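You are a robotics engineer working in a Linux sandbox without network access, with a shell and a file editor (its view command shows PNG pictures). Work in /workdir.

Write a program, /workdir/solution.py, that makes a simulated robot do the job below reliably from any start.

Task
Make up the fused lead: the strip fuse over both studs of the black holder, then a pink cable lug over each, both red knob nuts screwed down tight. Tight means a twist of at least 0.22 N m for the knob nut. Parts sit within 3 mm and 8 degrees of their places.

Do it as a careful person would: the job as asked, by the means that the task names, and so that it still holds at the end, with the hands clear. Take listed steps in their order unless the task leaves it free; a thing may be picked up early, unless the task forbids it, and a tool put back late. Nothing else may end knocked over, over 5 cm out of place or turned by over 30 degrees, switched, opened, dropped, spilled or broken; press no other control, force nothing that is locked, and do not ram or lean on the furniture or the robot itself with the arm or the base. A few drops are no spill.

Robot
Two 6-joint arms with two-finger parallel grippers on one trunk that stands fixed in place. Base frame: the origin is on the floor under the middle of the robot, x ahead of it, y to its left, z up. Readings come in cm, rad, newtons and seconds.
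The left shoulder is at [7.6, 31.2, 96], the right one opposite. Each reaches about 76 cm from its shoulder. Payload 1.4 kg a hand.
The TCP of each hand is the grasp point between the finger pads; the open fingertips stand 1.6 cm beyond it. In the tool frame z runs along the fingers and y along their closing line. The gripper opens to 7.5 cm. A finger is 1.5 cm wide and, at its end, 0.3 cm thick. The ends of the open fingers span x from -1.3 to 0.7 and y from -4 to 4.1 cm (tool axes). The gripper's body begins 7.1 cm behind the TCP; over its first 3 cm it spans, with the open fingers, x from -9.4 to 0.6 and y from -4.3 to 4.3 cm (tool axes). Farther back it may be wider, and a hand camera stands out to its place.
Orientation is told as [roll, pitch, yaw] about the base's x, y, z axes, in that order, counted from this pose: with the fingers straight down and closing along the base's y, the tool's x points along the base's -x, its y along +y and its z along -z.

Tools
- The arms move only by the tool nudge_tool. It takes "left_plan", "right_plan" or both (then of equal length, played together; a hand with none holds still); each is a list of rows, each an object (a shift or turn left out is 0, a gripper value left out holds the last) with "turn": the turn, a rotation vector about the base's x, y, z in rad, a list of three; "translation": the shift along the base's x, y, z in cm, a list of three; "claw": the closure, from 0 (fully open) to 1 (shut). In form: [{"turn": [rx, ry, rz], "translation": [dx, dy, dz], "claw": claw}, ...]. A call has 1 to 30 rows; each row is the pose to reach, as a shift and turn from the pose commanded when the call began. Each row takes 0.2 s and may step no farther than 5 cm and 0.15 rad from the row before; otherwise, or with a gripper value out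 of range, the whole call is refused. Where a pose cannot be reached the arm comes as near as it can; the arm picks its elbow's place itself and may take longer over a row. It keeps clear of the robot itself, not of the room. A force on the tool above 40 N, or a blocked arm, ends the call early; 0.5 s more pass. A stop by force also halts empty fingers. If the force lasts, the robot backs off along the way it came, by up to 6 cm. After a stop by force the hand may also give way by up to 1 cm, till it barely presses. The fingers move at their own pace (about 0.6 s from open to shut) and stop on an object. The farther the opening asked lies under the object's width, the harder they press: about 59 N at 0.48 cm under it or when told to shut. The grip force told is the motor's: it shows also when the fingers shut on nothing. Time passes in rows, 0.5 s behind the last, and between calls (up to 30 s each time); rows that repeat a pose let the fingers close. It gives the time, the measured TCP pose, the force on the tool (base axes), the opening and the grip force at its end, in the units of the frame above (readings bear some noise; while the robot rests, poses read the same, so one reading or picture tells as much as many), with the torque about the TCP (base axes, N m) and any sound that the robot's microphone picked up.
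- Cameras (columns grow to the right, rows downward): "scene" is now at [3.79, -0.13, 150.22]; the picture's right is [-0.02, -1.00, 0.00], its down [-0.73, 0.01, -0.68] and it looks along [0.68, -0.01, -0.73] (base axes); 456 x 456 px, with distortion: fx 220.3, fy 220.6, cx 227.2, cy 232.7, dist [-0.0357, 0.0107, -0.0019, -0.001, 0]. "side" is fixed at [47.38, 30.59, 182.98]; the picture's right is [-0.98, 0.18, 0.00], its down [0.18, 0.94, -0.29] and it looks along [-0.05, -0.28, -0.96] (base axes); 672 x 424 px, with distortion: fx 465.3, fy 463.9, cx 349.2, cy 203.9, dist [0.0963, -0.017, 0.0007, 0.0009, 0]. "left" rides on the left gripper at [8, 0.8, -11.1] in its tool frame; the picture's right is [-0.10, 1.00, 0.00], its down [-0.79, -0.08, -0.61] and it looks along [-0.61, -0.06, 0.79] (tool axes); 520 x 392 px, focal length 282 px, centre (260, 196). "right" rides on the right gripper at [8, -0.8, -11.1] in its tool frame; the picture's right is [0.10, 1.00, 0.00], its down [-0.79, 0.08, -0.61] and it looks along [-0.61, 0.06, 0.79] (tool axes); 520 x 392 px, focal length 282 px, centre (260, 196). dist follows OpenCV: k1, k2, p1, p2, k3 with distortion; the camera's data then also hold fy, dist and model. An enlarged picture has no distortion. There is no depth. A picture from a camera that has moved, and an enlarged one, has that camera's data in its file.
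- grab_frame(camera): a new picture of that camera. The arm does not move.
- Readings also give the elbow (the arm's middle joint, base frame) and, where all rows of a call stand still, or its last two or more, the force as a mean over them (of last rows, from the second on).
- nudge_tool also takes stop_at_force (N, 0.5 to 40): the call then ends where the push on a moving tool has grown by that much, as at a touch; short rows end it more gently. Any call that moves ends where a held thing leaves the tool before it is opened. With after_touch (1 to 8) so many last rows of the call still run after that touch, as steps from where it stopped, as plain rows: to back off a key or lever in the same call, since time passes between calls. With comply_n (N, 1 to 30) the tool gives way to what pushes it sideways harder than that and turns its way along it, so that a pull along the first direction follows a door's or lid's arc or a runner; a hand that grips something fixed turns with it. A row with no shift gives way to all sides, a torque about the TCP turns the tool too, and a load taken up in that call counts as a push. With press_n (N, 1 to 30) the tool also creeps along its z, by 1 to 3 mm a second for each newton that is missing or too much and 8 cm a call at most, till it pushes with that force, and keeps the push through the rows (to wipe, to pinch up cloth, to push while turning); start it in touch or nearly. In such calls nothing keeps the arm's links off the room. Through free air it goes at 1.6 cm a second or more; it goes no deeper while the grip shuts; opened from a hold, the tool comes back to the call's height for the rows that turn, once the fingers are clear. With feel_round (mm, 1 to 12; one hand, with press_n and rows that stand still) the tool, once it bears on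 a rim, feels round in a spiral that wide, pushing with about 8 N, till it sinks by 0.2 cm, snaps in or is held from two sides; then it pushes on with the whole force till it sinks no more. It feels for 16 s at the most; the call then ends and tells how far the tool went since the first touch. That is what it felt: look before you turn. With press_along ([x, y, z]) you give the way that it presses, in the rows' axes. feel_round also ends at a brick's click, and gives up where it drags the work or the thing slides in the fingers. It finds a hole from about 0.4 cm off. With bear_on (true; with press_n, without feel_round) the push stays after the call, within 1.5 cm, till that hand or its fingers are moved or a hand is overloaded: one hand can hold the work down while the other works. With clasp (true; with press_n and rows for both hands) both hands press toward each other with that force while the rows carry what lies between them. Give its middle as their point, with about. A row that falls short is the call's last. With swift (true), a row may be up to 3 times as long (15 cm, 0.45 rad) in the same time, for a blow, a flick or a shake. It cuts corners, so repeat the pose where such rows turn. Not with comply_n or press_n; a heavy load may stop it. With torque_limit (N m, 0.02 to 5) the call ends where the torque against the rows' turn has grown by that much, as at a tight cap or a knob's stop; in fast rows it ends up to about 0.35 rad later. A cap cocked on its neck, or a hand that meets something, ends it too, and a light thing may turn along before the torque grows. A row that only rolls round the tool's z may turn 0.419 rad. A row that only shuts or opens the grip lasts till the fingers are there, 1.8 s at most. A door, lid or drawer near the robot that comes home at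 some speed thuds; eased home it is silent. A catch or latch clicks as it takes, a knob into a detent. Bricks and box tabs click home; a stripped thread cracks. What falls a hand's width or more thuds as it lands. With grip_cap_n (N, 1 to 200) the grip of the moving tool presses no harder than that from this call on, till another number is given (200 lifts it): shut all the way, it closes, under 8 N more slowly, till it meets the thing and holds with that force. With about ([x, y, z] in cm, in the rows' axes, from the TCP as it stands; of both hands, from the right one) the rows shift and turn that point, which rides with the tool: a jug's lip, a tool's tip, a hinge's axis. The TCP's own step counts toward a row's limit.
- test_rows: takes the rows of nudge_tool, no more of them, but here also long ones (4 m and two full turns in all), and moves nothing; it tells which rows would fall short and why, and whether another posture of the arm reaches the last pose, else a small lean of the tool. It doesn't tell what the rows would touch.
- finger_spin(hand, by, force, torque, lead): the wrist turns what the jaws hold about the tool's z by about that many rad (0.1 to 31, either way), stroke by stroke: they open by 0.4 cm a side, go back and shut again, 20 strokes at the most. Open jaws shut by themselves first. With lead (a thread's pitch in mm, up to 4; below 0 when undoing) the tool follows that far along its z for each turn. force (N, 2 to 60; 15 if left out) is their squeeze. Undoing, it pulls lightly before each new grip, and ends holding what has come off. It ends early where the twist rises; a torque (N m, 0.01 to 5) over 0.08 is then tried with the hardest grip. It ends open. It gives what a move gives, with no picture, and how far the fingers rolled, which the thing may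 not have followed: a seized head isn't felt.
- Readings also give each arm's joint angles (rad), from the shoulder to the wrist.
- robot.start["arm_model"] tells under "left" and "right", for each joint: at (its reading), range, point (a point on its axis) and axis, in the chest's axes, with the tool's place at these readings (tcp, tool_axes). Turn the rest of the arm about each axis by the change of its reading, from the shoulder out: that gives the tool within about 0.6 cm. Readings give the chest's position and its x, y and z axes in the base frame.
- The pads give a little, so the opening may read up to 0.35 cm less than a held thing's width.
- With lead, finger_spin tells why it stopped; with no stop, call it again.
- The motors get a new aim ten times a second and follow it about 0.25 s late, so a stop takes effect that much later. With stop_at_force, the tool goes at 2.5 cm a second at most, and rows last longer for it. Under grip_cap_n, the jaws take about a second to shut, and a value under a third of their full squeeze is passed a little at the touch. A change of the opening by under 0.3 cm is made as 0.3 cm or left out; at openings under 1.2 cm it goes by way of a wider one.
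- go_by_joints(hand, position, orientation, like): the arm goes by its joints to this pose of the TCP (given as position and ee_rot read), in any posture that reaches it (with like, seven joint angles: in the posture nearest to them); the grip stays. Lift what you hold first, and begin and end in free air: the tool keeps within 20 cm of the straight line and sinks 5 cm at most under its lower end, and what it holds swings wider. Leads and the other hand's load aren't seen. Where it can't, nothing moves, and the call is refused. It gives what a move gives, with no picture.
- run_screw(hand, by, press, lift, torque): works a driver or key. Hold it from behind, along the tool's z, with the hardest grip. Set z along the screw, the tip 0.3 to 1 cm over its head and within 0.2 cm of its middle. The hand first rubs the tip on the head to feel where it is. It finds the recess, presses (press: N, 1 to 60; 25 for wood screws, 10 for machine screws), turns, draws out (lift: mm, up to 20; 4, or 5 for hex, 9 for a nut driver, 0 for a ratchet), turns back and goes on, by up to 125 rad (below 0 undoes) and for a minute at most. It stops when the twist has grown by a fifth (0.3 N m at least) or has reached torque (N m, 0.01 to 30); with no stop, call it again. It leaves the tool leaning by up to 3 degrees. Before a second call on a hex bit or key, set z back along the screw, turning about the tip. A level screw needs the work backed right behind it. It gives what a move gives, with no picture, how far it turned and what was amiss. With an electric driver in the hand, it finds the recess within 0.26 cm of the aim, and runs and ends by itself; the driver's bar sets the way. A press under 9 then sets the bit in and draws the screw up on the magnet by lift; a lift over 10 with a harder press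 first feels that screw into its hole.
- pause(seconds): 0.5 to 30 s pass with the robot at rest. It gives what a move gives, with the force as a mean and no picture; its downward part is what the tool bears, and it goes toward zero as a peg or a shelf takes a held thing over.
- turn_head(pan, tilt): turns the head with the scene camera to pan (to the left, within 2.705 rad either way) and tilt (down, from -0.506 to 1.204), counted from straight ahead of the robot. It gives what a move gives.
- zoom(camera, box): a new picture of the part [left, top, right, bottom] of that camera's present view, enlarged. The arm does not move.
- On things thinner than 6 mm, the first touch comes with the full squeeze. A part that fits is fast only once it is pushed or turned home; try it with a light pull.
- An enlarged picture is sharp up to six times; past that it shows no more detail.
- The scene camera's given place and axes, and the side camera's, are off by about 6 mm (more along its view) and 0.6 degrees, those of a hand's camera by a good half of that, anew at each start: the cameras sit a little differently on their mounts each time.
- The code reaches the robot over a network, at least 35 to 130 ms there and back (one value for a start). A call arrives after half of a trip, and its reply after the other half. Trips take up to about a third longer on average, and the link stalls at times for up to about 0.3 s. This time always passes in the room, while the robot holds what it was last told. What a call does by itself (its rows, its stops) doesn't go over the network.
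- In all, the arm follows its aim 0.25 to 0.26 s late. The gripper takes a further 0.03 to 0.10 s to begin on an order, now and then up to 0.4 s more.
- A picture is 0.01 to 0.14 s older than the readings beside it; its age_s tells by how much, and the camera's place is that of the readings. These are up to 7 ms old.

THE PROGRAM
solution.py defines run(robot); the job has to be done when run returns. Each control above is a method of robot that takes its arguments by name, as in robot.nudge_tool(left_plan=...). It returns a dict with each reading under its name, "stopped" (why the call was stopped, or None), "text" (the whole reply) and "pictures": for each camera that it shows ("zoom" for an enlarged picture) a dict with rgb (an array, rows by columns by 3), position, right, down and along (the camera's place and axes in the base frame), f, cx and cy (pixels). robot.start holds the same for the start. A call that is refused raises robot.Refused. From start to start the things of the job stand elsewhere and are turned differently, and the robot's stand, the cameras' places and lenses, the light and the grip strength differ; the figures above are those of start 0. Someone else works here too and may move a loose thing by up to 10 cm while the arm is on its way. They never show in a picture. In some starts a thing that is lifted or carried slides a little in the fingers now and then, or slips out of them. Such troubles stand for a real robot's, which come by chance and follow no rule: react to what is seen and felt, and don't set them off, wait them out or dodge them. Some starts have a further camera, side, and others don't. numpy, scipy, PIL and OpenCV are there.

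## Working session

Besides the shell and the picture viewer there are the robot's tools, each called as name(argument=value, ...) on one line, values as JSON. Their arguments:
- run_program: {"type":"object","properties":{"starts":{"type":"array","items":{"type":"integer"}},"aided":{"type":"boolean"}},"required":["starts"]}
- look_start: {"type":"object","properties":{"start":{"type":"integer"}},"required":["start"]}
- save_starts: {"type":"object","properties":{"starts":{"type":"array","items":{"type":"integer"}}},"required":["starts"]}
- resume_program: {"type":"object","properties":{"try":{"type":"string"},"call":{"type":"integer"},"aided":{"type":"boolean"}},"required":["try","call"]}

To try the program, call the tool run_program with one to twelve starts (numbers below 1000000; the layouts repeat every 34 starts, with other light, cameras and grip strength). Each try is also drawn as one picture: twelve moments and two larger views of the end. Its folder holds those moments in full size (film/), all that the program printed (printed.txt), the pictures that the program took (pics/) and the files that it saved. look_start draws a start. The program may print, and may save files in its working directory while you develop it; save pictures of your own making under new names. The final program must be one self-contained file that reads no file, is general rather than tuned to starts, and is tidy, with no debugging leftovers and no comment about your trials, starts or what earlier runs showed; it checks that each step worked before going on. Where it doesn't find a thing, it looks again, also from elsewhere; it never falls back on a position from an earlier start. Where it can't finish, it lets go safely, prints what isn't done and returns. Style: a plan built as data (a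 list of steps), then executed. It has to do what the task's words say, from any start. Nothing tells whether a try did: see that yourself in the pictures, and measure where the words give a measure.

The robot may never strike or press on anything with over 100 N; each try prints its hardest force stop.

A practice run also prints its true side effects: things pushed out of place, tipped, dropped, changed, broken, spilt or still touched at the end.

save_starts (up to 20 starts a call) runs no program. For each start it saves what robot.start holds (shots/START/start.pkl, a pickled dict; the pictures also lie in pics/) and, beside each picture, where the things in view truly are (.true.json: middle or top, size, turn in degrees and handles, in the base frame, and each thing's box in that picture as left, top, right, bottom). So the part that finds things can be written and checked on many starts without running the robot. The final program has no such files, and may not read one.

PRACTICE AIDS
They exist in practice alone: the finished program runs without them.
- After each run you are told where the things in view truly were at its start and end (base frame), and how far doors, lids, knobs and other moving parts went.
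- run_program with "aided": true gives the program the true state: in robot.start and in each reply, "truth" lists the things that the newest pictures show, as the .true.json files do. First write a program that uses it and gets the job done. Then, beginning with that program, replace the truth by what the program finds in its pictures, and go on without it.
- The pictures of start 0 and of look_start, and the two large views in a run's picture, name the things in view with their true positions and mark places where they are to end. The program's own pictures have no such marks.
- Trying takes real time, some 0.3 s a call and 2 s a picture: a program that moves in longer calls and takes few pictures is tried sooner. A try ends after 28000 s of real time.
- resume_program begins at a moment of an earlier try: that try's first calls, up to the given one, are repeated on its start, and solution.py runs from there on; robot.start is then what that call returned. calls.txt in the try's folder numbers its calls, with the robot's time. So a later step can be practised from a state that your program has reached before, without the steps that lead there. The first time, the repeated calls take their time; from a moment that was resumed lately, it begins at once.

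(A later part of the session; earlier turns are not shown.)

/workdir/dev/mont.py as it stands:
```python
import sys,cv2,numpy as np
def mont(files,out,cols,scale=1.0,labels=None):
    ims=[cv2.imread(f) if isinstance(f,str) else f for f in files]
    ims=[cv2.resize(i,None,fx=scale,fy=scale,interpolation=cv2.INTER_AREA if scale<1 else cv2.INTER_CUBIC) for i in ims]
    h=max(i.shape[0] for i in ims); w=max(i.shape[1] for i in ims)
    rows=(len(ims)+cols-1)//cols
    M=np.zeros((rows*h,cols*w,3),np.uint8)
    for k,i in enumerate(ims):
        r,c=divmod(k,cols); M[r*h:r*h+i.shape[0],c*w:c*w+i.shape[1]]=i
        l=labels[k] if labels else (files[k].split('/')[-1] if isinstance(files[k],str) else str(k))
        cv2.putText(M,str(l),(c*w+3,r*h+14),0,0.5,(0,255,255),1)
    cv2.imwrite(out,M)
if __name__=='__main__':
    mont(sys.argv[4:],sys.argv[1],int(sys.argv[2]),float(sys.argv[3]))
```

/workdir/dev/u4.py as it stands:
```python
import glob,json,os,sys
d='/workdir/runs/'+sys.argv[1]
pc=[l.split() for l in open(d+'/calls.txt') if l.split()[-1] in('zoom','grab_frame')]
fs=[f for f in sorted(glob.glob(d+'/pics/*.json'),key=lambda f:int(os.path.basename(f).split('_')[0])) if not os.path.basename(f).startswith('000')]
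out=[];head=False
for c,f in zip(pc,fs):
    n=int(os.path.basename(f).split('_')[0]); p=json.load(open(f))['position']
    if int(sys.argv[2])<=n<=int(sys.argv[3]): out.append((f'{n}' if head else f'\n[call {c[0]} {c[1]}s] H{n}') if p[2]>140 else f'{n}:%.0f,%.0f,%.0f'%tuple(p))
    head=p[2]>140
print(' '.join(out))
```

run_program(starts=[543,577,579,581,584,586,588,591,594,596,600,604])

```text
start 543: the program ran to its end; ended at 1369 s after 618 calls; force stops 0; side effects: none; picture: runs/053_start543/film.png
truly, at the start (base frame, cm): strip fuse middle [39.5, -22.0, 80.9], turned -90.0 degrees; crimped ring lug middle [30.0, 23.5, 80.0], turned -68.0 degrees; crimped ring lug middle [47.5, -7.9, 78.6], turned -108.0 degrees; knob nut middle [29.0, -15.8, 80.6], turned 100.0 degrees; knob nut middle [35.7, 8.1, 80.6], turned 46.0 degrees; short power cable middle [33.0, 13.0, 80.2]; strip fuse holder middle [37.5, -3.0, 81.3], turned -90.0 degrees; fused lead pallet middle [32.0, -3.0, 79.1], turned -90.0 degrees; short power cable middle [44.3, -18.4, 79.8]; direction switch middle [56.1, 19.1, 82.6], slid to 0.0 (shut 0.0, open 0.9); electric screwdriver middle [56.5, 18.8, 80.2], turned -83.0 degrees; torque ring middle [55.0, 28.8, 80.2], turned to -0.0 degrees (shut -60.0, open 60.0); screwdriver bit middle [54.5, 32.9, 80.2], turned to -0.0 degrees (shut 0.0, open 360.0); screwdriver cord middle [63.6, -21.8, 78.5]
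truly, at the end (base frame, cm): strip fuse middle [37.5, -3.0, 82.2], turned -91.0 degrees; crimped ring lug middle [37.5, 1.8, 82.5], turned 90.0 degrees; crimped ring lug middle [37.6, -7.8, 82.5], turned -88.0 degrees; knob nut middle [37.5, -6.1, 83.4], turned -30.0 degrees; knob nut middle [37.5, 0.0, 83.4], turned -98.0 degrees
truly, parts that move: direction switch slides from 0 (shut) to 9 (open) mm: 0 at the start, 0 to 0 on the way, 0 at the end; torque ring turns from -60 (shut) to 60 (open) degrees: -0 at the start, -0 to -0 on the way, -0 at the end; screwdriver bit turns from 0 (shut) to 360 (open) degrees: -0 at the start, -0 to -0 on the way, -0 at the end; screwdriver trigger turns from 0 (shut) to 6 (open) degrees: -0 at the start, -0 to -0 on the way, -0 at the end; air screwdriver bit turns from 0 (shut) to 360 (open) degrees: -0 at the start, -0 to -0 on the way, -0 at the end
The fused lead is made up.

start 577: the program ran to its end; ended at 1424 s after 627 calls; force stops 0; side effects: none; picture: runs/053_start577/film.png
truly, at the start (base frame, cm): strip fuse middle [39.5, -22.0, 80.9], turned -90.0 degrees; crimped ring lug middle [30.0, 23.5, 80.0], turned -68.0 degrees; crimped ring lug middle [47.6, -7.9, 78.6], turned -108.0 degrees; knob nut middle [29.0, -15.8, 80.6], turned 100.0 degrees; knob nut middle [35.7, 8.1, 80.6], turned 46.0 degrees; short power cable middle [33.0, 13.0, 80.2]; strip fuse holder middle [37.5, -3.0, 81.3], turned -90.0 degrees; fused lead pallet middle [32.0, -3.0, 79.1], turned -90.0 degrees; short power cable middle [44.3, -18.4, 79.8]; direction switch middle [56.1, 19.1, 82.6], slid to 0.0 (shut 0.0, open 0.9); electric screwdriver middle [56.5, 18.8, 80.2], turned -83.0 degrees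; torque ring middle [55.0, 28.8, 80.2], turned to -0.0 degrees (shut -60.0, open 60.0); screwdriver cord middle [63.6, -21.8, 78.5]; screwdriver bit middle [54.5, 32.9, 80.2], turned to -0.0 degrees (shut 0.0, open 360.0)
truly, at the end (base frame, cm): strip fuse middle [37.5, -3.1, 82.2], turned -92.0 degrees; crimped ring lug middle [37.5, 1.7, 82.5], turned 93.0 degrees; crimped ring lug middle [37.5, -7.8, 82.5], turned -92.0 degrees; knob nut middle [37.5, -6.1, 83.4], turned -22.0 degrees; knob nut middle [37.5, 0.0, 83.4], turned 41.0 degrees
truly, parts that move: direction switch slides from 0 (shut) to 9 (open) mm: 0 at the start, 0 to 0 on the way, 0 at the end; torque ring turns from -60 (shut) to 60 (open) degrees: -0 at the start, -0 to -0 on the way, -0 at the end; screwdriver bit turns from 0 (shut) to 360 (open) degrees: -0 at the start, -0 to -0 on the way, 0 at the end; screwdriver trigger turns from 0 (shut) to 6 (open) degrees: -0 at the start, -0 to -0 on the way, -0 at the end; air screwdriver bit turns from 0 (shut) to 360 (open) degrees: -0 at the start, -0 to -0 on the way, -0 at the end
The fused lead is made up.

start 579: the program ran to its end; ended at 1808 s after 866 calls; force stops 0; side effects: none; picture: runs/053_start579/film.png
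truly, at the start (base frame, cm): strip fuse middle [44.5, -27.0, 80.9], turned -90.0 degrees; crimped ring lug middle [39.4, 12.6, 80.0], turned 71.0 degrees; crimped ring lug middle [47.2, 6.0, 80.0], turned -128.0 degrees; knob nut middle [22.6, -8.5, 79.3], turned 94.0 degrees; knob nut middle [51.5, 18.9, 79.3], turned -93.0 degrees; fused lead pallet middle [37.0, -8.0, 79.1], turned -90.0 degrees; strip fuse holder middle [42.5, -8.0, 81.3], turned -90.0 degrees; short power cable middle [38.1, 1.2, 79.9]; short power cable middle [43.1, 23.0, 79.8]; screwdriver bit middle [59.5, 27.9, 80.2], turned to -0.0 degrees (shut 0.0, open 360.0); power board middle [64.9, 47.5, 82.0], turned -87.0 degrees; torque ring middle [60.0, 23.8, 80.2], turned to -0.0 degrees (shut -60.0, open 60.0)
truly, at the end (base frame, cm): strip fuse middle [42.5, -7.9, 82.2], turned -89.0 degrees; crimped ring lug middle [42.5, -3.2, 82.5], turned 92.0 degrees; crimped ring lug middle [42.6, -12.8, 82.5], turned -87.0 degrees; knob nut middle [42.5, -11.0, 83.4], turned -30.0 degrees; knob nut middle [42.5, -4.9, 83.4], turned 103.0 degrees
truly, parts that move: screwdriver bit turns from 0 (shut) to 360 (open) degrees: -0 at the start, -0 to -0 on the way, 0 at the end; torque ring turns from -60 (shut) to 60 (open) degrees: -0 at the start, -0 to -0 on the way, -0 at the end; direction switch slides from 0 (shut) to 9 (open) mm: 0 at the start, 0 to 0 on the way, 0 at the end; screwdriver trigger turns from 0 (shut) to 6 (open) degrees: -0 at the start, -0 to -0 on the way, -0 at the end; air screwdriver bit turns from 0 (shut) to 360 (open) degrees: -0 at the start, -0 to -0 on the way, -0 at the end
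Trying to start a nut on the left stud: the nut is not on its stud.
The fused lead is made up.

start 581: the program ran to its end; ended at 1584 s after 728 calls; force stops 0; side effects: none; picture: runs/053_start581/film.png
truly, at the start (base frame, cm): strip fuse middle [54.5, -22.0, 80.9], turned -90.0 degrees; crimped ring lug middle [45.7, 15.4, 80.0], turned -17.0 degrees; crimped ring lug middle [43.9, -20.8, 80.0], turned 104.0 degrees; knob nut middle [55.1, -13.8, 80.6], turned -170.0 degrees; knob nut middle [32.5, 3.5, 79.3], turned 88.0 degrees; short power cable middle [41.1, -10.2, 79.9]; fused lead pallet middle [47.0, -3.0, 79.1], turned -90.0 degrees; strip fuse holder middle [52.5, -3.0, 81.3], turned -90.0 degrees; short power cable middle [56.2, 12.2, 79.9]
truly, at the end (base frame, cm): strip fuse middle [52.5, -3.1, 82.2], turned -91.0 degrees; crimped ring lug middle [52.4, -7.8, 82.5], turned -95.0 degrees; crimped ring lug middle [52.5, 1.7, 82.5], turned 89.0 degrees; knob nut middle [52.5, 0.0, 83.4], turned -135.0 degrees; knob nut middle [52.5, -6.1, 83.4], turned -78.0 degrees
truly, parts that move: direction switch slides from 0 (shut) to 9 (open) mm: 0 at the start, 0 to 0 on the way, 0 at the end; torque ring turns from -60 (shut) to 60 (open) degrees: -0 at the start, -0 to -0 on the way, -0 at the end; screwdriver trigger turns from 0 (shut) to 6 (open) degrees: -0 at the start, -0 to -0 on the way, -0 at the end; screwdriver bit turns from 0 (shut) to 360 (open) degrees: -0 at the start, -0 to -0 on the way, -0 at the end; air screwdriver bit turns from 0 (shut) to 360 (open) degrees: -0 at the start, -0 to -0 on the way, -0 at the end
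Trying to put a lug over the right stud: the left arm was stopped: stopped in row 8 (left hand): the held thing left the tool; the commanded pose is now the measured one.
The fused lead is made up.

start 584: the program ran to its end; ended at 1544 s after 673 calls; force stops 0; side effects: none; picture: runs/053_start584/film.png
truly, at the start (base frame, cm): strip fuse middle [39.5, -27.0, 80.9], turned -90.0 degrees; crimped ring lug middle [20.1, -12.7, 80.0], turned 4.0 degrees; crimped ring lug middle [44.0, 2.0, 80.0], turned 112.0 degrees; knob nut middle [34.0, 4.7, 80.6], turned -132.0 degrees; knob nut middle [41.0, 19.3, 80.6], turned 150.0 degrees; short power cable middle [30.9, -13.0, 81.1]; fused lead pallet middle [32.0, -8.0, 79.1], turned -90.0 degrees; strip fuse holder middle [37.5, -8.0, 81.3], turned -90.0 degrees; screwdriver bit middle [54.5, 27.9, 80.2], turned to -0.0 degrees (shut 0.0, open 360.0); power board middle [59.9, 47.5, 82.0], turned -87.0 degrees; torque ring middle [55.0, 23.8, 80.2], turned to -0.0 degrees (shut -60.0, open 60.0); short power cable middle [39.8, 12.2, 79.9]; aluminium chassis plate middle [62.0, 45.5, 82.7], turned -87.0 degrees; screwdriver cord middle [63.6, -26.8, 78.5]; air screwdriver bit middle [60.5, 25.1, 78.8], turned to -0.0 degrees (shut 0.0, open 360.0); thermistor wire middle [67.6, 37.3, 83.6]
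truly, at the end (base frame, cm): strip fuse middle [37.5, -8.1, 82.2], turned -91.0 degrees; crimped ring lug middle [37.6, -3.3, 82.5], turned 87.0 degrees; crimped ring lug middle [37.6, -12.8, 82.5], turned -87.0 degrees; knob nut middle [37.5, -5.0, 83.4], turned -148.0 degrees; knob nut middle [37.5, -11.1, 83.4], turned 72.0 degrees
truly, parts that move: screwdriver bit turns from 0 (shut) to 360 (open) degrees: -0 at the start, -0 to -0 on the way, -0 at the end; torque ring turns from -60 (shut) to 60 (open) degrees: -0 at the start, -0 to -0 on the way, -0 at the end; air screwdriver bit turns from 0 (shut) to 360 (open) degrees: -0 at the start, -0 to -0 on the way, -0 at the end; direction switch slides from 0 (shut) to 9 (open) mm: 0 at the start, 0 to 0 on the way, 0 at the end; screwdriver trigger turns from 0 (shut) to 6 (open) degrees: -0 at the start, -0 to -0 on the way, -0 at the end
The fused lead is made up.

start 586: the program ran to its end; ended at 1379 s after 631 calls; force stops 0; side effects: none; picture: runs/053_start586/film.png
truly, at the start (base frame, cm): strip fuse middle [44.5, -17.0, 80.9], turned -90.0 degrees; crimped ring lug middle [25.1, 2.8, 80.1], turned 29.0 degrees; crimped ring lug middle [50.2, 24.1, 80.0], turned 150.0 degrees; knob nut middle [36.9, 26.9, 80.6], turned 136.0 degrees; knob nut middle [30.6, 18.7, 80.6], turned 52.0 degrees; short power cable middle [40.6, 29.5, 79.9]; fused lead pallet middle [37.0, 2.0, 79.1], turned -90.0 degrees; short power cable middle [30.7, 10.6, 79.9]; strip fuse holder middle [42.5, 2.0, 81.3], turned -90.0 degrees; direction switch middle [61.1, 24.1, 82.6], slid to 0.0 (shut 0.0, open 0.9); torque ring middle [60.0, 33.8, 80.2], turned to -0.0 degrees (shut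 -60.0, open 60.0); electric screwdriver middle [61.5, 23.8, 80.2], turned -83.0 degrees; screwdriver bit middle [59.5, 37.9, 80.2], turned to -0.0 degrees (shut 0.0, open 360.0); screwdriver trigger middle [63.1, 28.7, 80.2], turned to -0.0 degrees (shut 0.0, open 6.0); air screwdriver bit middle [65.5, 35.1, 78.8], turned to -0.0 degrees (shut 0.0, open 360.0)
truly, at the end (base frame, cm): strip fuse middle [42.5, 2.0, 82.2], turned -91.0 degrees; crimped ring lug middle [42.6, 6.7, 82.5], turned 87.0 degrees; crimped ring lug middle [42.6, -2.8, 82.5], turned -87.0 degrees; knob nut middle [42.5, 5.0, 83.4], turned 160.0 degrees; knob nut middle [42.5, -1.1, 83.4], turned -14.0 degrees
truly, parts that move: direction switch slides from 0 (shut) to 9 (open) mm: 0 at the start, 0 to 0 on the way, 0 at the end; torque ring turns from -60 (shut) to 60 (open) degrees: -0 at the start, -0 to -0 on the way, -0 at the end; screwdriver bit turns from 0 (shut) to 360 (open) degrees: -0 at the start, -0 to -0 on the way, -0 at the end; screwdriver trigger turns from 0 (shut) to 6 (open) degrees: -0 at the start, -0 to -0 on the way, -0 at the end; air screwdriver bit turns from 0 (shut) to 360 (open) degrees: -0 at the start, -0 to -0 on the way, -0 at the end
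The fused lead is made up.

start 588: the program ran to its end; ended at 749 s after 375 calls; force stops 0; side effects: none; picture: runs/053_start588/film.png
truly, at the start (base frame, cm): strip fuse middle [39.5, -22.0, 80.9], turned -90.0 degrees; crimped ring lug middle [27.7, -4.4, 80.1], turned -2.0 degrees; crimped ring lug middle [42.9, 10.0, 80.0], turned 113.0 degrees; knob nut middle [17.5, -10.8, 79.3], turned 95.0 degrees; knob nut middle [29.7, 11.9, 80.6], turned 153.0 degrees; short power cable middle [32.7, -10.8, 79.9]; short power cable middle [38.5, 20.1, 79.9]; strip fuse holder middle [37.5, -3.0, 81.3], turned -90.0 degrees; fused lead pallet middle [32.0, -3.0, 79.1], turned -90.0 degrees; screwdriver bit middle [54.5, 32.9, 80.2], turned to -0.0 degrees (shut 0.0, open 360.0); torque ring middle [55.0, 28.8, 80.2], turned to -0.0 degrees (shut -60.0, open 60.0); power board middle [59.9, 52.5, 82.0], turned -87.0 degrees; aluminium chassis plate middle [62.0, 50.5, 82.7], turned -87.0 degrees; screwdriver cord middle [63.6, -21.8, 78.5]; air screwdriver bit middle [60.5, 30.1, 78.8], turned to -0.0 degrees (shut 0.0, open 360.0); screwdriver trigger middle [58.1, 23.7, 80.2], turned to -0.0 degrees (shut 0.0, open 6.0)
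truly, at the end (base frame, cm): strip fuse middle [37.5, -3.0, 82.2], turned -92.0 degrees; crimped ring lug middle [36.1, 1.3, 82.5], turned 137.0 degrees; crimped ring lug middle [38.9, -7.1, 82.4], turned -41.0 degrees; knob nut middle [17.4, -11.1, 79.3], turned 99.0 degrees; knob nut middle [37.5, 0.1, 84.1], turned -100.0 degrees
truly, parts that move: screwdriver bit turns from 0 (shut) to 360 (open) degrees: -0 at the start, -0 to -0 on the way, -0 at the end; torque ring turns from -60 (shut) to 60 (open) degrees: -0 at the start, -0 to -0 on the way, -0 at the end; air screwdriver bit turns from 0 (shut) to 360 (open) degrees: -0 at the start, -0 to -0 on the way, -0 at the end; screwdriver trigger turns from 0 (shut) to 6 (open) degrees: -0 at the start, -0 to -0 on the way, -0 at the end; direction switch slides from 0 (shut) to 9 (open) mm: 0 at the start, 0 to 0 on the way, 0 at the end
Trying to put a lug over the right stud: the right hand does not hold the lug.
Trying to start a nut on the right stud: the nut is not to be seen between the fingers.
Trying to start a nut on the right stud: no nut is to be seen within reach.
Trying to start a nut on the right stud: no nut is to be seen within reach.
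Trying to start a nut on the right stud: no nut is to be seen within reach.
Trying to start a nut on the right stud: no nut is to be seen within reach.
Trying to start a nut on the right stud: no nut is to be seen within reach.
Not done: start a nut on the right stud; run the left nut down; set the left lug straight; run the right nut down; set the right lug straight; tighten the left nut; tighten the right nut; check the lead with the hands clear.

start 591: the program ran to its end; ended at 1359 s after 619 calls; force stops 0; side effects: none; picture: runs/053_start591/film.png
truly, at the start (base frame, cm): strip fuse middle [49.5, -22.0, 80.9], turned -90.0 degrees; crimped ring lug middle [55.9, 1.5, 79.6], turned -109.0 degrees; crimped ring lug middle [48.6, 23.7, 80.2], turned 48.0 degrees; knob nut middle [33.2, 6.5, 80.6], turned 62.0 degrees; knob nut middle [41.1, 13.3, 80.6], turned -179.0 degrees; fused lead pallet middle [42.0, -3.0, 79.1], turned -90.0 degrees; strip fuse holder middle [47.5, -3.0, 81.3], turned -90.0 degrees; short power cable middle [52.3, -8.9, 79.8]; short power cable middle [56.0, 31.9, 79.2]
truly, at the end (base frame, cm): strip fuse middle [47.4, -3.1, 82.2], turned -90.0 degrees; crimped ring lug middle [47.5, -7.8, 82.5], turned -91.0 degrees; crimped ring lug middle [47.6, 1.7, 82.5], turned 90.0 degrees; knob nut middle [47.5, 0.0, 83.4], turned 90.0 degrees; knob nut middle [47.5, -6.1, 83.4], turned 160.0 degrees
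truly, parts that move: direction switch slides from 0 (shut) to 9 (open) mm: 0 at the start, 0 to 0 on the way, 0 at the end; torque ring turns from -60 (shut) to 60 (open) degrees: -0 at the start, -0 to -0 on the way, -0 at the end; screwdriver trigger turns from 0 (shut) to 6 (open) degrees: -0 at the start, -0 to -0 on the way, -0 at the end; screwdriver bit turns from 0 (shut) to 360 (open) degrees: -0 at the start, -0 to -0 on the way, 0 at the end; air screwdriver bit turns from 0 (shut) to 360 (open) degrees: -0 at the start, -0 to -0 on the way, -0 at the end
The fused lead is made up.

start 594: the program ran to its end; ended at 1525 s after 720 calls; force stops 0; side effects: none; picture: runs/053_start594/film.png
truly, at the start (base frame, cm): strip fuse middle [54.5, -17.0, 80.9], turned -90.0 degrees; crimped ring lug middle [48.7, 25.8, 80.0], turned -124.0 degrees; crimped ring lug middle [34.8, 2.8, 80.0], turned -22.0 degrees; knob nut middle [41.0, 5.5, 80.6], turned 23.0 degrees; knob nut middle [32.9, 10.1, 79.2], turned 30.0 degrees; short power cable middle [42.6, 16.6, 79.9]; short power cable middle [45.1, -0.9, 80.9]; fused lead pallet middle [47.0, 2.0, 79.1], turned -90.0 degrees; strip fuse holder middle [52.5, 2.0, 81.3], turned -90.0 degrees
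truly, at the end (base frame, cm): strip fuse middle [52.5, 2.1, 82.2], turned -89.0 degrees; crimped ring lug middle [52.5, -2.7, 82.5], turned -90.0 degrees; crimped ring lug middle [52.5, 6.8, 82.5], turned 93.0 degrees; knob nut middle [52.5, -1.0, 83.4], turned 88.0 degrees; knob nut middle [52.5, 5.1, 83.4], turned -108.0 degrees
truly, parts that move: torque ring turns from -60 (shut) to 60 (open) degrees: -0 at the start, -0 to -0 on the way, -0 at the end; screwdriver bit turns from 0 (shut) to 360 (open) degrees: -0 at the start, -0 to -0 on the way, 0 at the end; air screwdriver lever turns from 0 (shut) to 6 (open) degrees: -0 at the start, -0 to -0 on the way, -0 at the end; direction switch slides from 0 (shut) to 9 (open) mm: 0 at the start, 0 to 0 on the way, 0 at the end
The fused lead is made up.

start 596: the program ran to its end; ended at 1373 s after 620 calls; force stops 0; side effects: none; picture: runs/053_start596/film.png
truly, at the start (base frame, cm): strip fuse middle [39.5, -17.0, 80.9], turned -90.0 degrees; crimped ring lug middle [30.3, 2.0, 80.1], turned 55.0 degrees; crimped ring lug middle [33.2, 27.6, 80.2], turned 126.0 degrees; knob nut middle [31.8, -6.0, 80.6], turned -85.0 degrees; knob nut middle [25.5, 15.0, 80.6], turned -16.0 degrees; short power cable middle [30.1, 10.4, 79.9]; fused lead pallet middle [32.0, 2.0, 79.1], turned -90.0 degrees; strip fuse holder middle [37.5, 2.0, 81.3], turned -90.0 degrees; short power cable middle [26.7, 36.5, 79.2]; direction switch middle [56.1, 24.1, 82.6], slid to 0.0 (shut 0.0, open 0.9); electric screwdriver middle [56.5, 23.8, 80.2], turned -83.0 degrees; torque ring middle [55.0, 33.8, 80.2], turned to -0.0 degrees (shut -60.0, open 60.0); screwdriver bit middle [54.5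, 37.9, 80.2], turned to -0.0 degrees (shut 0.0, open 360.0); air screwdriver bit middle [60.5, 35.1, 78.8], turned to -0.0 degrees (shut 0.0, open 360.0); screwdriver cord middle [63.6, -16.8, 78.5]
truly, at the end (base frame, cm): strip fuse middle [37.5, 2.0, 82.2], turned -92.0 degrees; crimped ring lug middle [37.5, 6.8, 82.5], turned 91.0 degrees; crimped ring lug middle [37.5, -2.8, 82.5], turned -91.0 degrees; knob nut middle [37.5, -1.1, 83.4], turned 44.0 degrees; knob nut middle [37.5, 5.0, 83.4], turned 40.0 degrees; board screw middle [53.3, 48.7, 79.0], turned -89.0 degrees
truly, parts that move: direction switch slides from 0 (shut) to 9 (open) mm: 0 at the start, 0 to 0 on the way, 0 at the end; torque ring turns from -60 (shut) to 60 (open) degrees: -0 at the start, -0 to -0 on the way, -0 at the end; screwdriver bit turns from 0 (shut) to 360 (open) degrees: -0 at the start, -0 to -0 on the way, -0 at the end; air screwdriver bit turns from 0 (shut) to 360 (open) degrees: -0 at the start, -0 to -0 on the way, -0 at the end
The fused lead is made up.

start 600: the program ran to its end; ended at 1478 s after 709 calls; force stops 0; side effects: none; picture: runs/053_start600/film.png
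truly, at the start (base frame, cm): strip fuse middle [49.5, -17.0, 80.9], turned -90.0 degrees; crimped ring lug middle [54.4, 20.8, 80.1], turned -77.0 degrees; crimped ring lug middle [33.8, 12.7, 80.0], turned 84.0 degrees; knob nut middle [53.1, 31.0, 80.6], turned -122.0 degrees; knob nut middle [37.1, 23.7, 80.6], turned 123.0 degrees; short power cable middle [35.1, 23.7, 79.9]; fused lead pallet middle [42.0, 2.0, 79.1], turned -90.0 degrees; strip fuse holder middle [47.5, 2.0, 81.3], turned -90.0 degrees; short power cable middle [56.8, 10.1, 79.0]; torque ring middle [65.0, 33.8, 80.2], turned to -0.0 degrees (shut -60.0, open 60.0); electric screwdriver middle [66.5, 23.8, 80.2], turned -83.0 degrees; screwdriver bit middle [64.5, 37.9, 80.2], turned to -0.0 degrees (shut 0.0, open 360.0); screwdriver trigger middle [68.1, 28.7, 80.2], turned to -0.0 degrees (shut 0.0, open 6.0)
truly, at the end (base frame, cm): strip fuse middle [47.5, 2.0, 82.2], turned -89.0 degrees; crimped ring lug middle [47.5, -2.8, 82.5], turned -91.0 degrees; crimped ring lug middle [47.5, 6.7, 82.5], turned 88.0 degrees; knob nut middle [47.5, -1.1, 83.4], turned -139.0 degrees; knob nut middle [47.5, 5.0, 83.4], turned 160.0 degrees
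truly, parts that move: torque ring turns from -60 (shut) to 60 (open) degrees: -0 at the start, -0 to -0 on the way, -0 at the end; screwdriver bit turns from 0 (shut) to 360 (open) degrees: -0 at the start, -0 to -0 on the way, -0 at the end; screwdriver trigger turns from 0 (shut) to 6 (open) degrees: -0 at the start, -0 to -0 on the way, -0 at the end; air screwdriver bit turns from 0 (shut) to 360 (open) degrees: -0 at the start, -0 to -0 on the way, -0 at the end; direction switch slides from 0 (shut) to 9 (open) mm: 0 at the start, 0 to 0 on the way, 0 at the end
The fused lead is made up.

start 604: the program ran to its end; ended at 1439 s after 679 calls; force stops 0; side effects: none; picture: runs/053_start604/film.png
truly, at the start (base frame, cm): strip fuse middle [54.5, -17.0, 80.9], turned -90.0 degrees; crimped ring lug middle [45.6, 7.7, 80.0], turned 114.0 degrees; crimped ring lug middle [46.6, -10.2, 80.0], turned -152.0 degrees; knob nut middle [33.0, 16.6, 79.2], turned -85.0 degrees; knob nut middle [49.9, 14.0, 80.6], turned 66.0 degrees; short power cable middle [41.1, 17.7, 79.9]; fused lead pallet middle [47.0, 2.0, 79.1], turned -90.0 degrees; strip fuse holder middle [52.5, 2.0, 81.3], turned -90.0 degrees; short power cable middle [36.9, -15.4, 79.9]
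truly, at the end (base frame, cm): strip fuse middle [52.5, 2.0, 82.2], turned -89.0 degrees; crimped ring lug middle [52.4, 6.7, 82.5], turned 95.0 degrees; crimped ring lug middle [52.4, -2.8, 82.5], turned -90.0 degrees; knob nut middle [52.5, -1.0, 83.4], turned 70.0 degrees; knob nut middle [52.5, 5.0, 83.4], turned 102.0 degrees
truly, parts that move: direction switch slides from 0 (shut) to 9 (open) mm: 0 at the start, 0 to 0 on the way, 0 at the end; torque ring turns from -60 (shut) to 60 (open) degrees: -0 at the start, -0 to -0 on the way, -0 at the end; screwdriver trigger turns from 0 (shut) to 6 (open) degrees: -0 at the start, -0 to -0 on the way, -0 at the end; screwdriver bit turns from 0 (shut) to 360 (open) degrees: -0 at the start, -0 to -0 on the way, 0 at the end; air screwdriver bit turns from 0 (shut) to 360 (open) degrees: -0 at the start, -0 to -0 on the way, -0 at the end
The fused lead is made up.
```

```bash
cd /workdir; python3 dev/u4.py 053_start588 230 1400 | cut -c1-260; cat src/70_handling.py | sed -n 1,100p
```

```text
235:43,-4,99 237:43,-4,98 
[call 209 362.7s] H244 245 246 247 248 249 250 252:23,5,107 257:22,-4,108 260:20,26,110 264:19,-25,110 265:19,-25,110 269:18,-8,96 273:18,-11,97 289:11,-10,95 
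[call 264 481.1s] H304 305 306 307 308 309 311:23,5,107 316:22,-4,108 319:20,26,110 322:19,-25,110 323:19,-25,110 
[call 286 534.7s] H328 329 330 331 332 333 335:23,5,108 339:22,-3,108 343:20,26,110 346:19,-25,110 347:19,-25,110 
[call 308 588.0s] H351 352 353 354 355 356 359:23,5,108 363:22,-4,108 366:20,26,110 370:19,-25,110 371:19,-25,110 
[call 330 641.2s] H375 376 377 378 379 380 382:23,5,108 386:22,-4,108 390:20,26,110 393:19,-25,110 394:19,-25,110 
[call 352 694.3s] H398 399 400 401 402 403 405:23,5,108 410:22,-4,108 413:20,26,110 416:19,-25,110 417:19,-25,110
# ---------------------------------------------------------------- picking and placing

LEEWAY = [0 * X] + [a * DEG * R[:, 0] for a in range(2, 19, 2) for R in turns(Z, range(0, 360, 30))]


class Load:
    """A part in a hand."""

    def __init__(self, arm, kind, grip):
        self.arm, self.kind, self.grip = arm, kind, grip
        self.held, self.taken_at = inv(grip), arm.tool

    @property
    def pose(self):
        return self.arm.tool @ self.held

    def tool_for(self, goal):
        """The tool pose that puts the part at a goal, tipped as far as the joints need; a nut's spin does not matter."""
        spin = heading((self.grip @ self.held)[:, 0]) if self.kind is NUTS else 0.0
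        tools = np.array([turn(tip, goal[:3, 3]) for tip in LEEWAY]) @ goal @ pose(rot(spin * Z)) @ inv(self.held)
        return tools[np.argmax(room(self.arm.joints_for(tools)) > 0.025)]

    def check_grip(self):
        if not self.kind.widths[0] - 0.15 < self.arm.gap < self.kind.widths[1] + 0.15:
            raise Trouble(f"the {self.arm.hand} hand does not hold the {self.kind.name}")

    def measure(self, view=None):
        """Finds where the part is between the fingers; it may have slid or swivelled."""
        self.check_grip()
        kind, core = self.kind, apply(self.pose, self.kind.core)
        view = view or self.arm.look(core, kind.radius + 0.7)
        patch, play = Patch(view, core, kind.radius + 1.2), (0.15, 0.15, 0.15, 0.05, 0.05, 0.05)
        part = best_fit(kind, patch, [(0, self.pose)], play, 0.2)
        if part.trust < TRUSTED:
            swivelled = [turn(a * DEG * self.arm.tool[:3, 1], core) @ self.arm.tool @ inv(self.grip)
                         for a in (0, 10, -10, 22, -22, 40, -40)]
            other = best_fit(kind, patch, [(0, patch.slide(kind, T)[1]) for T in swivelled], 2 * np.array(play))
            part = other if other.trust > part.trust + 0.1 else part
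        if part.trust < RECOGNISED - 0.1:
            raise Trouble(f"the {kind.name} is not to be seen between the fingers")
        self.held = inv(self.arm.tool) @ part.pose
        return part

    def carry(self, tool):
        """Travels to a tool pose, so high that a cable stays off the work where the hand tips it down on the way."""
        arm, end = self.arm, apply(self.held, STRAIGHT_CABLE[-1] if self.kind is LUGS else self.kind.core)
        dip = -min(forward(arm.hand, q)[2, :3] @ end for q in np.linspace(*arm.joints_for(np.array([arm.aimed, tool])), 9))
        arm.travel(tool, CARRY_LEVEL + max(0.0, dip - 2), step=3.0)

    def release(self):
        self.arm.slide(shift(0.5 * Z))
        self.arm.set_gap(self.arm.gap + 1.0)
        self.arm.withdraw(4.5, rest=3)

    def lay_down(self, tool):
        self.carry(backed_off(tool, 4))
        self.arm.settle(shift(-0.1 * Z) @ tool, way_in(tool), tries=1)
        self.release()


def approach(scene, move):
    """Brings the open hand over the part, and notes where the hand's camera finds it."""
    arm, part, kind = move.arm, move.part, move.part.kind
    scene.park(but=arm)
    peeks = [turn(a * DEG * Y, part.core) @ backed_off(move.tool, 4) for a in range(0, 41, 5)]
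    arm.travel(next((T for T in peeks if arm.sees(T, part.core)), peeks[-1]), gap=kind.opening, rest=3)
    others = [other for other in scene.loose + scene.seated_parts(kind) if other.kind is kind and other is not part]
    seen = scene.close_up(kind, arm.look, part.core, [part.pose], 3.5)
    if seen.trust < RECOGNISED or not is_new(seen, others):
        raise Trouble(f"the {kind.name} is no longer where it was")
    part.visits += 1
    part.skew = seen.core - along_sight(part.eye, part.core - part.skew, seen.core[2])
    if norm(part.skew) > 2.2:    # it has been moved
        part.eye, part.skew = seen.eye, seen.skew
    part.place(min((seen.pose @ spin for spin in kind.spins), key=lambda T: gap_between(T, part.pose)[1]))
    if not arm.sees(peeks[0], part.core):
        arm.travel(peeks[0], level=0)


def reach_round(move):
    """Lowers the open fingers round the part after one more look; returns how far they stay short."""
    arm, part, kind = move.arm, move.part, move.part.kind
    arm.travel(backed_off(move.tool, 4), level=0)
    arm.settle(backed_off(move.tool, 1.8), way_in(move.tool), tries=2)
    if arm.sees(arm.tool, part.core):
        patch = Patch(arm.look(part.core, kind.radius + 1), part.core, kind.radius + 1)
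        starts = [(0, part.pose), (0, patch.slide(kind, part.pose)[1])]
        seen = best_fit(kind, patch, starts, (0.3, 0.3, 0.3, 0.04, 0.04, 0.1))
        if seen.trust < RECOGNISED:
            raise Trouble(f"the {kind.name} is no longer where it was")
        part.place(seen.pose)
    return arm.reach_for(move.tool)


def drag_clear(move):
    """Draws one finger off the step, bearing on it lightly, so that it comes down behind the part and pushes it."""
    arm, short = move.arm, reach_round(move)
    arm.slide(shift(-1.1 * Z), 0.25)
    arm.slide(shift(1.5 * (move.goal - move.part.pose)[:3, 3] * (1, 1, 0) - (move.raised + short - 0.8) * Z), 0.15, rest=2)
    arm.withdraw(5)
```

```bash
cd /workdir && sed -n 75,200p src/50_planning.py
```

```text
def hand_for(kind):
    return hand_points(kind.widths[1] - 0.4, kind.opening)


def grip_costs(arms, kind, poses, obstacles, allowance=0.3):
    """Costs by arm, pose of the part, its spin and the grip."""
    return tool_costs(arms, kind.tools_for(poses), obstacles, hand_for(kind), allowance)


@dataclass
class Move:
    """One pick and one putting down, or one drag along the ground."""
    part: Part
    arm: "Arm"
    grip: np.ndarray    # the tool's pose in the part's frame
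    raised: float       # how far the open hand has to stay above that
    goal: np.ndarray    # the part's pose when it is let go
    cost: float         # of this move and those that have to follow
    fits: bool = False  # whether the goal is its place on the holder
    drags: bool = False

    @property
    def tool(self):
        return shift(self.raised * Z) @ self.part.pose @ self.grip


def resting_places(kind, obstacles, holder):
    """Free places on the front of the pallet: pairs of the pose when let go and the pose at rest."""
    clear = obstacles.loose.widened(1.5)
    outline = at_height(circle(1.5, n=8), 0) if kind is NUTS else np.r_[kind.shape.corners[::8], [kind.core]]
    if kind is LUGS:
        outline = np.r_[outline, STRAIGHT_CABLE]
    places = []
    for R in turns(Z, range(0, 360, 30)):
        free = []
        for x, y in itertools.product((-8, -11, -14), range(-24, 25, 4)):
            at = apply(holder, (x, y, 0))
            points = at + (outline - kind.core) @ R.T
            if (clear.height(points).max() < PALLET_TOP + 0.1 and within(points, holder, (-19, -5.5, -36, 36)).all()
                    and obstacles.layers[2][1].height(at) < PALLET_TOP + 0.1):
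                free.append((abs(at[0] - 36) + 0.3 * abs(abs(at[1]) - 12), at))
        kept = []
        for _, at in sorted(free, key=lambda place: place[0]):
            if len(kept) < 4 and all(norm(at - other) > 7 for other in kept):
                kept.append(at)
        for at, pair in itertools.product(kept, kind.falls):
            places.append([pose(R @ P, at - (R @ P @ kind.core) * (1, 1, 0) - (kind.shape.corners @ P[2]).min() * Z)
                           for P in pair])
    return places


def pick_costs(part, arms, obstacles, drag=0.0, allowance=1.6):
    """Costs by arm, spin and grip, and how far each grip has to be raised, after a drag along its closing line."""
    kind, tools = part.kind, part.tools
    body = apply(part.pose, kind.body) - part.skew
    sunk = np.clip((obstacles.fixed.widened(-0.5).height(body) - body[:, 2]).max(), 0, 1.4)
    there = np.array([arm.is_over(tools) for arm in arms])
    tools[..., :2, 3] += drag * tools[..., :2, 1]
    costs, raises = tool_costs(arms, tools, obstacles, hand_for(kind), allowance, part.skew - sunk * Z)
    return costs + 40 * (np.abs(tools[..., 2, 1]) - 0.55).clip(0) - 0.8 * part.visits ** 2 * there, raises


def plan_drag(part, arms, obstacles):
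    """A move that drags a part off a step that it lies too close to for a grip."""
    before, raises = pick_costs(part, arms, obstacles)
    drags = (2.0, -2.0)
    costs = before + np.array([pick_costs(part, arms, obstacles, drag, 0.3)[0] for drag in drags])
    d, a, s, k = np.unravel_index(costs.argmin(), costs.shape)
    if costs[d, a, s, k] == NEVER:
        return None
    tool = part.tools[s, k]
    goal = shift(drags[d] * tool[:3, 1] * (1, 1, 0)) @ part.pose
    return Move(part, arms[a], inv(part.pose) @ tool, float(raises[s, k]), goal, 20 + costs[d, a, s, k], drags=True)


def plan_move(part, seats, arms, obstacles, at_seat, holder, may_fit, regrip):
    """The first move of the cheapest way to get a part onto one of its seats, by way of resting places if need be.

    seats are pairs of a pose and its cost; at_seat are the obstacles that will stand round them;
    regrip is the cost of one more putting down.
    """
    kind, goals = part.kind, [seat for seat, _ in seats]
    now, raised = pick_costs(part, arms, obstacles)
    shallow = raised - 0.35 * np.minimum(raised, np.abs(part.tools[..., 2, 1]))    # a lower finger comes up in closing
    now += 20 * (shallow - 0.3).clip(0)
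    fitting = grip_costs(arms, kind, shift(0.2 * Z) @ goals, at_seat)[0]
    if kind is NUTS:    # the hand goes on to give it a sixth of a turn
        fitting = (fitting + np.roll(fitting, 1, 2)) / 2
    sights = kind.tools_for(goals)[..., :2, :3] @ unit(arms[0].mount[:3, 3] * (1, 0, 1))    # a flat one is poor for aiming
    fitting = (2 * fitting + 4 * (np.linalg.norm(sights, axis=-1) - 0.7).clip(0) + kind.fit_costs
               + np.array([cost for _, cost in seats])[:, None, None])
    ends, raises = fitting, np.zeros(fitting.shape[1:])
    if not may_fit or (now.min(1) + fitting.min((1, 2))).min() > regrip + 0.5:
        places = resting_places(kind, obstacles, holder)
        if places:
            let_go, at_rest = zip(*places)
            putting, lifts = grip_costs(arms, kind, let_go, obstacles, 0.9)
            tilts, tumbles = np.array([(tilt_of(A), gap_between(A, B)[1]) for A, B in places]).T
            putting += (0.3 * tilts + 0.5 * (tumbles > 0.01) + 4 * tumbles ** 4)[:, None, None]
            taking, onward = grip_costs(arms, kind, at_rest, obstacles)[0].min(2), fitting.min((1, 2))
            for _ in range(3):
                worth = (taking + onward[:, None]).min((0, 2)).clip(None, 40) + regrip
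                onward = np.minimum(onward, (putting.min(2) + worth[:, None]).min(1))
            goals, raises = goals + list(let_go), np.concatenate([raises, lifts])
            ends = np.concatenate([fitting if may_fit else fitting + NEVER, putting + worth[:, None, None]], 1)
        elif not may_fit:
            return None
    totals = ends[:, :, :, None] + now[:, None, None]    # by arm, goal, spin at the goal, spin at the pick and grip
    if kind is FUSES:    # it is not turned end for end without need
        totals += 4.0 * ((np.array(goals)[:, None] @ kind.spins)[..., 1] @ (part.pose @ kind.spins)[..., 1].T < 0)[..., None]
    a, g, s, taken, k = np.unravel_index(totals.argmin(), totals.shape)
    total = float(totals.min())
    drag = plan_drag(part, arms, obstacles) if total < NEVER and shallow[taken, k] > 0.55 else None
    if drag or total == NEVER:
        return drag
    goal = shift(raises[g, s, k] * Z) @ goals[g] @ kind.spins[s] @ inv(kind.spins[taken])
    grip = kind.spins[taken] @ kind.tools[k]
    return Move(part, arms[a], grip, float(raised[taken, k]), goal, total, fits=bool(g < len(seats)))
```

```bash
cd /workdir && P=runs/053_start588/pics; python3 dev/mont.py m588.png 4 0.65 $(for n in 264 265 269 273 289 322 323 417; do ls $P/${n}_*.png; done); sed -n 100,125p src/70_handling.py
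```

```text
    arm.withdraw(5)


def pick(move):
    """Grips the part. The hand follows as a lower finger comes up in closing, and goes deeper if the grip is shallow."""
    arm, part, kind = move.arm, move.part, move.part.kind
    short = reach_round(move)
    if short > 0.8:
        raise Trouble(f"the fingers do not go round the {kind.name}")
    wanted = part.pose @ move.grip
    for depth in (min(move.raised + short, abs(wanted[2, 1])), 0.4, 0.4):
        if depth > 0.2:
            arm.slide(shift(depth * way_in(wanted)), 0.25, gap=kind.widths[1] + 0.15, wait=2, rest=2)
        arm.set_gap(0, 3, grip_cap_n=200)
        if not 0.4 < arm.gap < kind.firm:
            break
    return Load(arm, kind, inv(part.pose) @ backed_off(wanted, (wanted - arm.tool)[:3, 3] @ way_in(wanted)))


def line_up(scene, load, goal):
    """Brings a held part to a pose just over the studs, correcting by pictures."""
    for round_, spare in enumerate((1.2, 0, 0, 0, 0, 0)):
        load.arm.settle(load.tool_for(shift(spare * Z) @ goal))
        part = load.measure(scene.register(load.arm, (load.kind, load.held), 0.3 if round_ else 1.2))
        askew = 0 if load.kind is not FUSES else abs(wrap(heading((inv(goal) @ part.pose)[:, 0]))) * STUD_Y
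        miss = max(norm((part.pose - goal)[:2, 3]), askew)
```

View /workdir/m588.png

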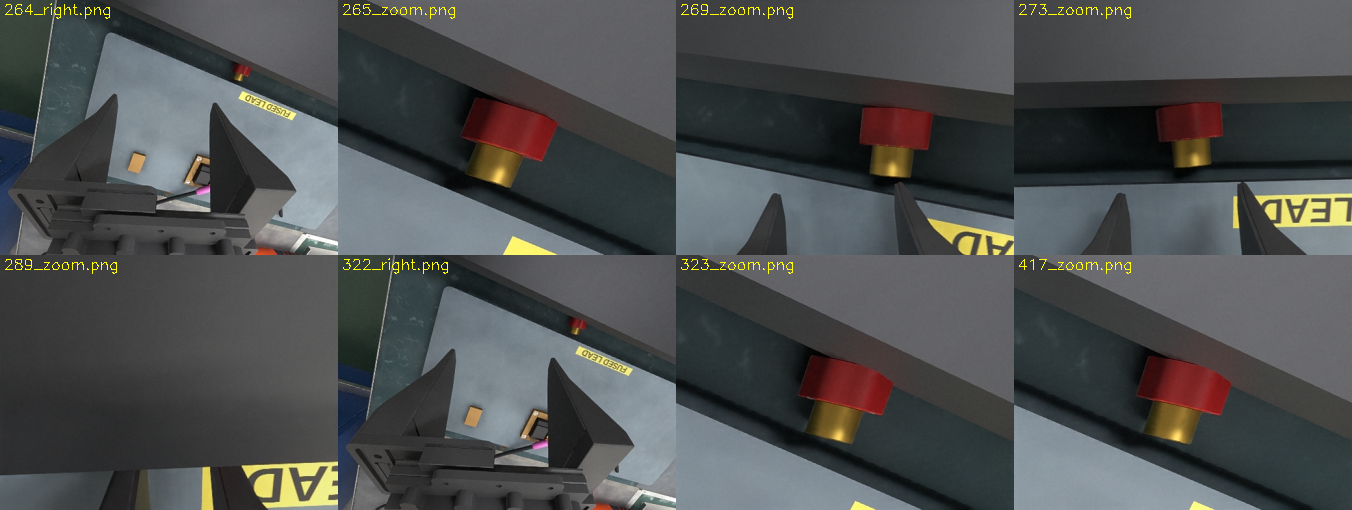

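```bash
cd /workdir; sed -n 125,175p src/70_handling.py; sed -n 228,264p runs/053_start588/calls.txt | awk '{printf "%s %s %s | ", $1,$2,$NF}'; echo; for r in 048_start486 052_start520 052_start554 043_start418; do python3 dev/u4.py $r 200 380 | grep -E ":1[0-7],-"; done
```

```text
        miss = max(norm((part.pose - goal)[:2, 3]), askew)
        if round_ and miss < 0.05 + 0.02 * round_:
            break
        if round_ > 1 and miss > 1:
            raise Trouble(f"the {load.kind.name} does not come over the stud")


def put_on(scene, load, goal, side):
    """Lowers a part over its studs and lets go; if it comes to stand on them, it is aimed anew."""
    arm, kind = load.arm, load.kind
    stud, bias = STUD_TOP - SEAT_LEVELS[kind], np.zeros(3)
    load.carry(load.tool_for(shift((stud + 3.5) * Z) @ goal))
    sight = unit((goal - arm.tool @ arm.mount)[:3, 3] * (1, 1, 0))    # a picture tells least of this direction
    for probe in np.outer((0, 0, 0.22, -0.22, 0.42, -0.42), sight):
        line_up(scene, load, shift((stud + 0.5) * Z + bias + probe) @ goal)
        arm.slide(shift((goal[2, 3] + max(stud - 1.25, -0.7) - load.pose[2, 3]) * Z), 0.25, rest=3)
        miss, above = scene.off_seat(load.measure(scene.register(arm, (kind, load.held))), side)
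        if norm(miss - probe) < 0.3 and (kind is NUTS or above < stud - 0.4):
            break
        bias = np.clip(bias + 0.7 * (probe - miss), -0.4, 0.4)
        arm.slide(shift(3 * Z))
    else:
        raise Trouble(f"the {kind.name} does not go over the stud")
    if kind is NUTS:
        arm.orbit(shift(-0.2 * Z) @ load.tool_for(goal), goal[:3, 3], 0, -STROKE)
    else:
        arm.slide(shift(-(above + 0.3) * Z), 0.25)
    load.release()


def carry_out(scene, move, side):
    """Picks the part and takes it to the goal; if that fails with the part in hand, it is laid back."""
    arm = move.arm
    load = pick(move)
    try:
        load.check_grip()
        arm.withdraw(5, rest=2)
        load.measure()
        if move.fits:
            put_on(scene, load, move.goal, side)
        else:
            load.lay_down(load.tool_for(move.goal))
    except Trouble:
        arm.failures.append(move.goal @ move.grip)
        if arm.holds and gap_between(arm.tool, load.taken_at)[0] > 1:
            arm.withdraw(3)
            load.lay_down(load.taken_at)
        raise


228 409.1 zoom | 229 413.4 nudge_tool | 230 421.5 nudge_tool | 231 423.3 nudge_tool | 232 423.4 zoom | 233 426.0 nudge_tool | 234 430.9 nudge_tool | 235 431.0 zoom | 236 433.6 nudge_tool | 237 435.6 nudge_tool | 238 436.8 nudge_tool | 239 439.0 nudge_tool | 240 440.4 nudge_tool | 241 442.6 nudge_tool | 242 443.8 nudge_tool | 243 446.0 nudge_tool | 244 447.2 nudge_tool | 245 449.4 nudge_tool | 246 450.8 nudge_tool | 247 453.0 nudge_tool | 248 454.4 nudge_tool | 249 456.6 nudge_tool | 250 456.7 zoom | 251 458.4 nudge_tool | 252 459.4 nudge_tool | 253 460.6 nudge_tool | 254 462.8 nudge_tool | 255 464.0 nudge_tool | 256 465.6 nudge_tool | 257 468.1 nudge_tool | 258 469.2 nudge_tool | 259 471.2 nudge_tool | 260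 477.9 nudge_tool | 261 479.5 nudge_tool | 262 480.3 go_by_joints | 263 481.1 go_by_joints | 264 481.1 zoom | 
[call 190 338.9s] H225 226 227 228 229 230 231 234:24,4,107 239:23,-3,107 240:23,-3,107 244:21,26,110 247:20,-25,110 248:20,-25,110 252:17,-16,97 266:10,-14,96 
[call 176 299.0s] H208 209 210 211 212 213 214 215 217:18,-11,98 234:12,-11,97 
[call 202 337.8s] H235 236 237 238 239 240 241 244:23,6,108 245:23,6,108 249:17,-9,99 266:11,-12,96 
[call 211 352.9s] H245 246 247 248 249 250 251 252 253 256:17,-11,98 267:12,-11,97 
35:  031 results: OK 165 139 143 155 156 157 161 162 164 168; FAIL 146 (plate nut), 137 (many 'out of reach' stops while screwing)
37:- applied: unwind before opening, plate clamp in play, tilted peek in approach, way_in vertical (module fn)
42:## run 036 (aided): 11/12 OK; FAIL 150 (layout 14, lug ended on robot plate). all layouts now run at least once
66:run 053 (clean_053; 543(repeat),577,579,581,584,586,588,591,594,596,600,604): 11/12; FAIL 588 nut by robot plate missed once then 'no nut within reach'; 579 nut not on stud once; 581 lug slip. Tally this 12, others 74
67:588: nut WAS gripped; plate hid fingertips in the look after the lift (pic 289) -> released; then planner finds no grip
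```

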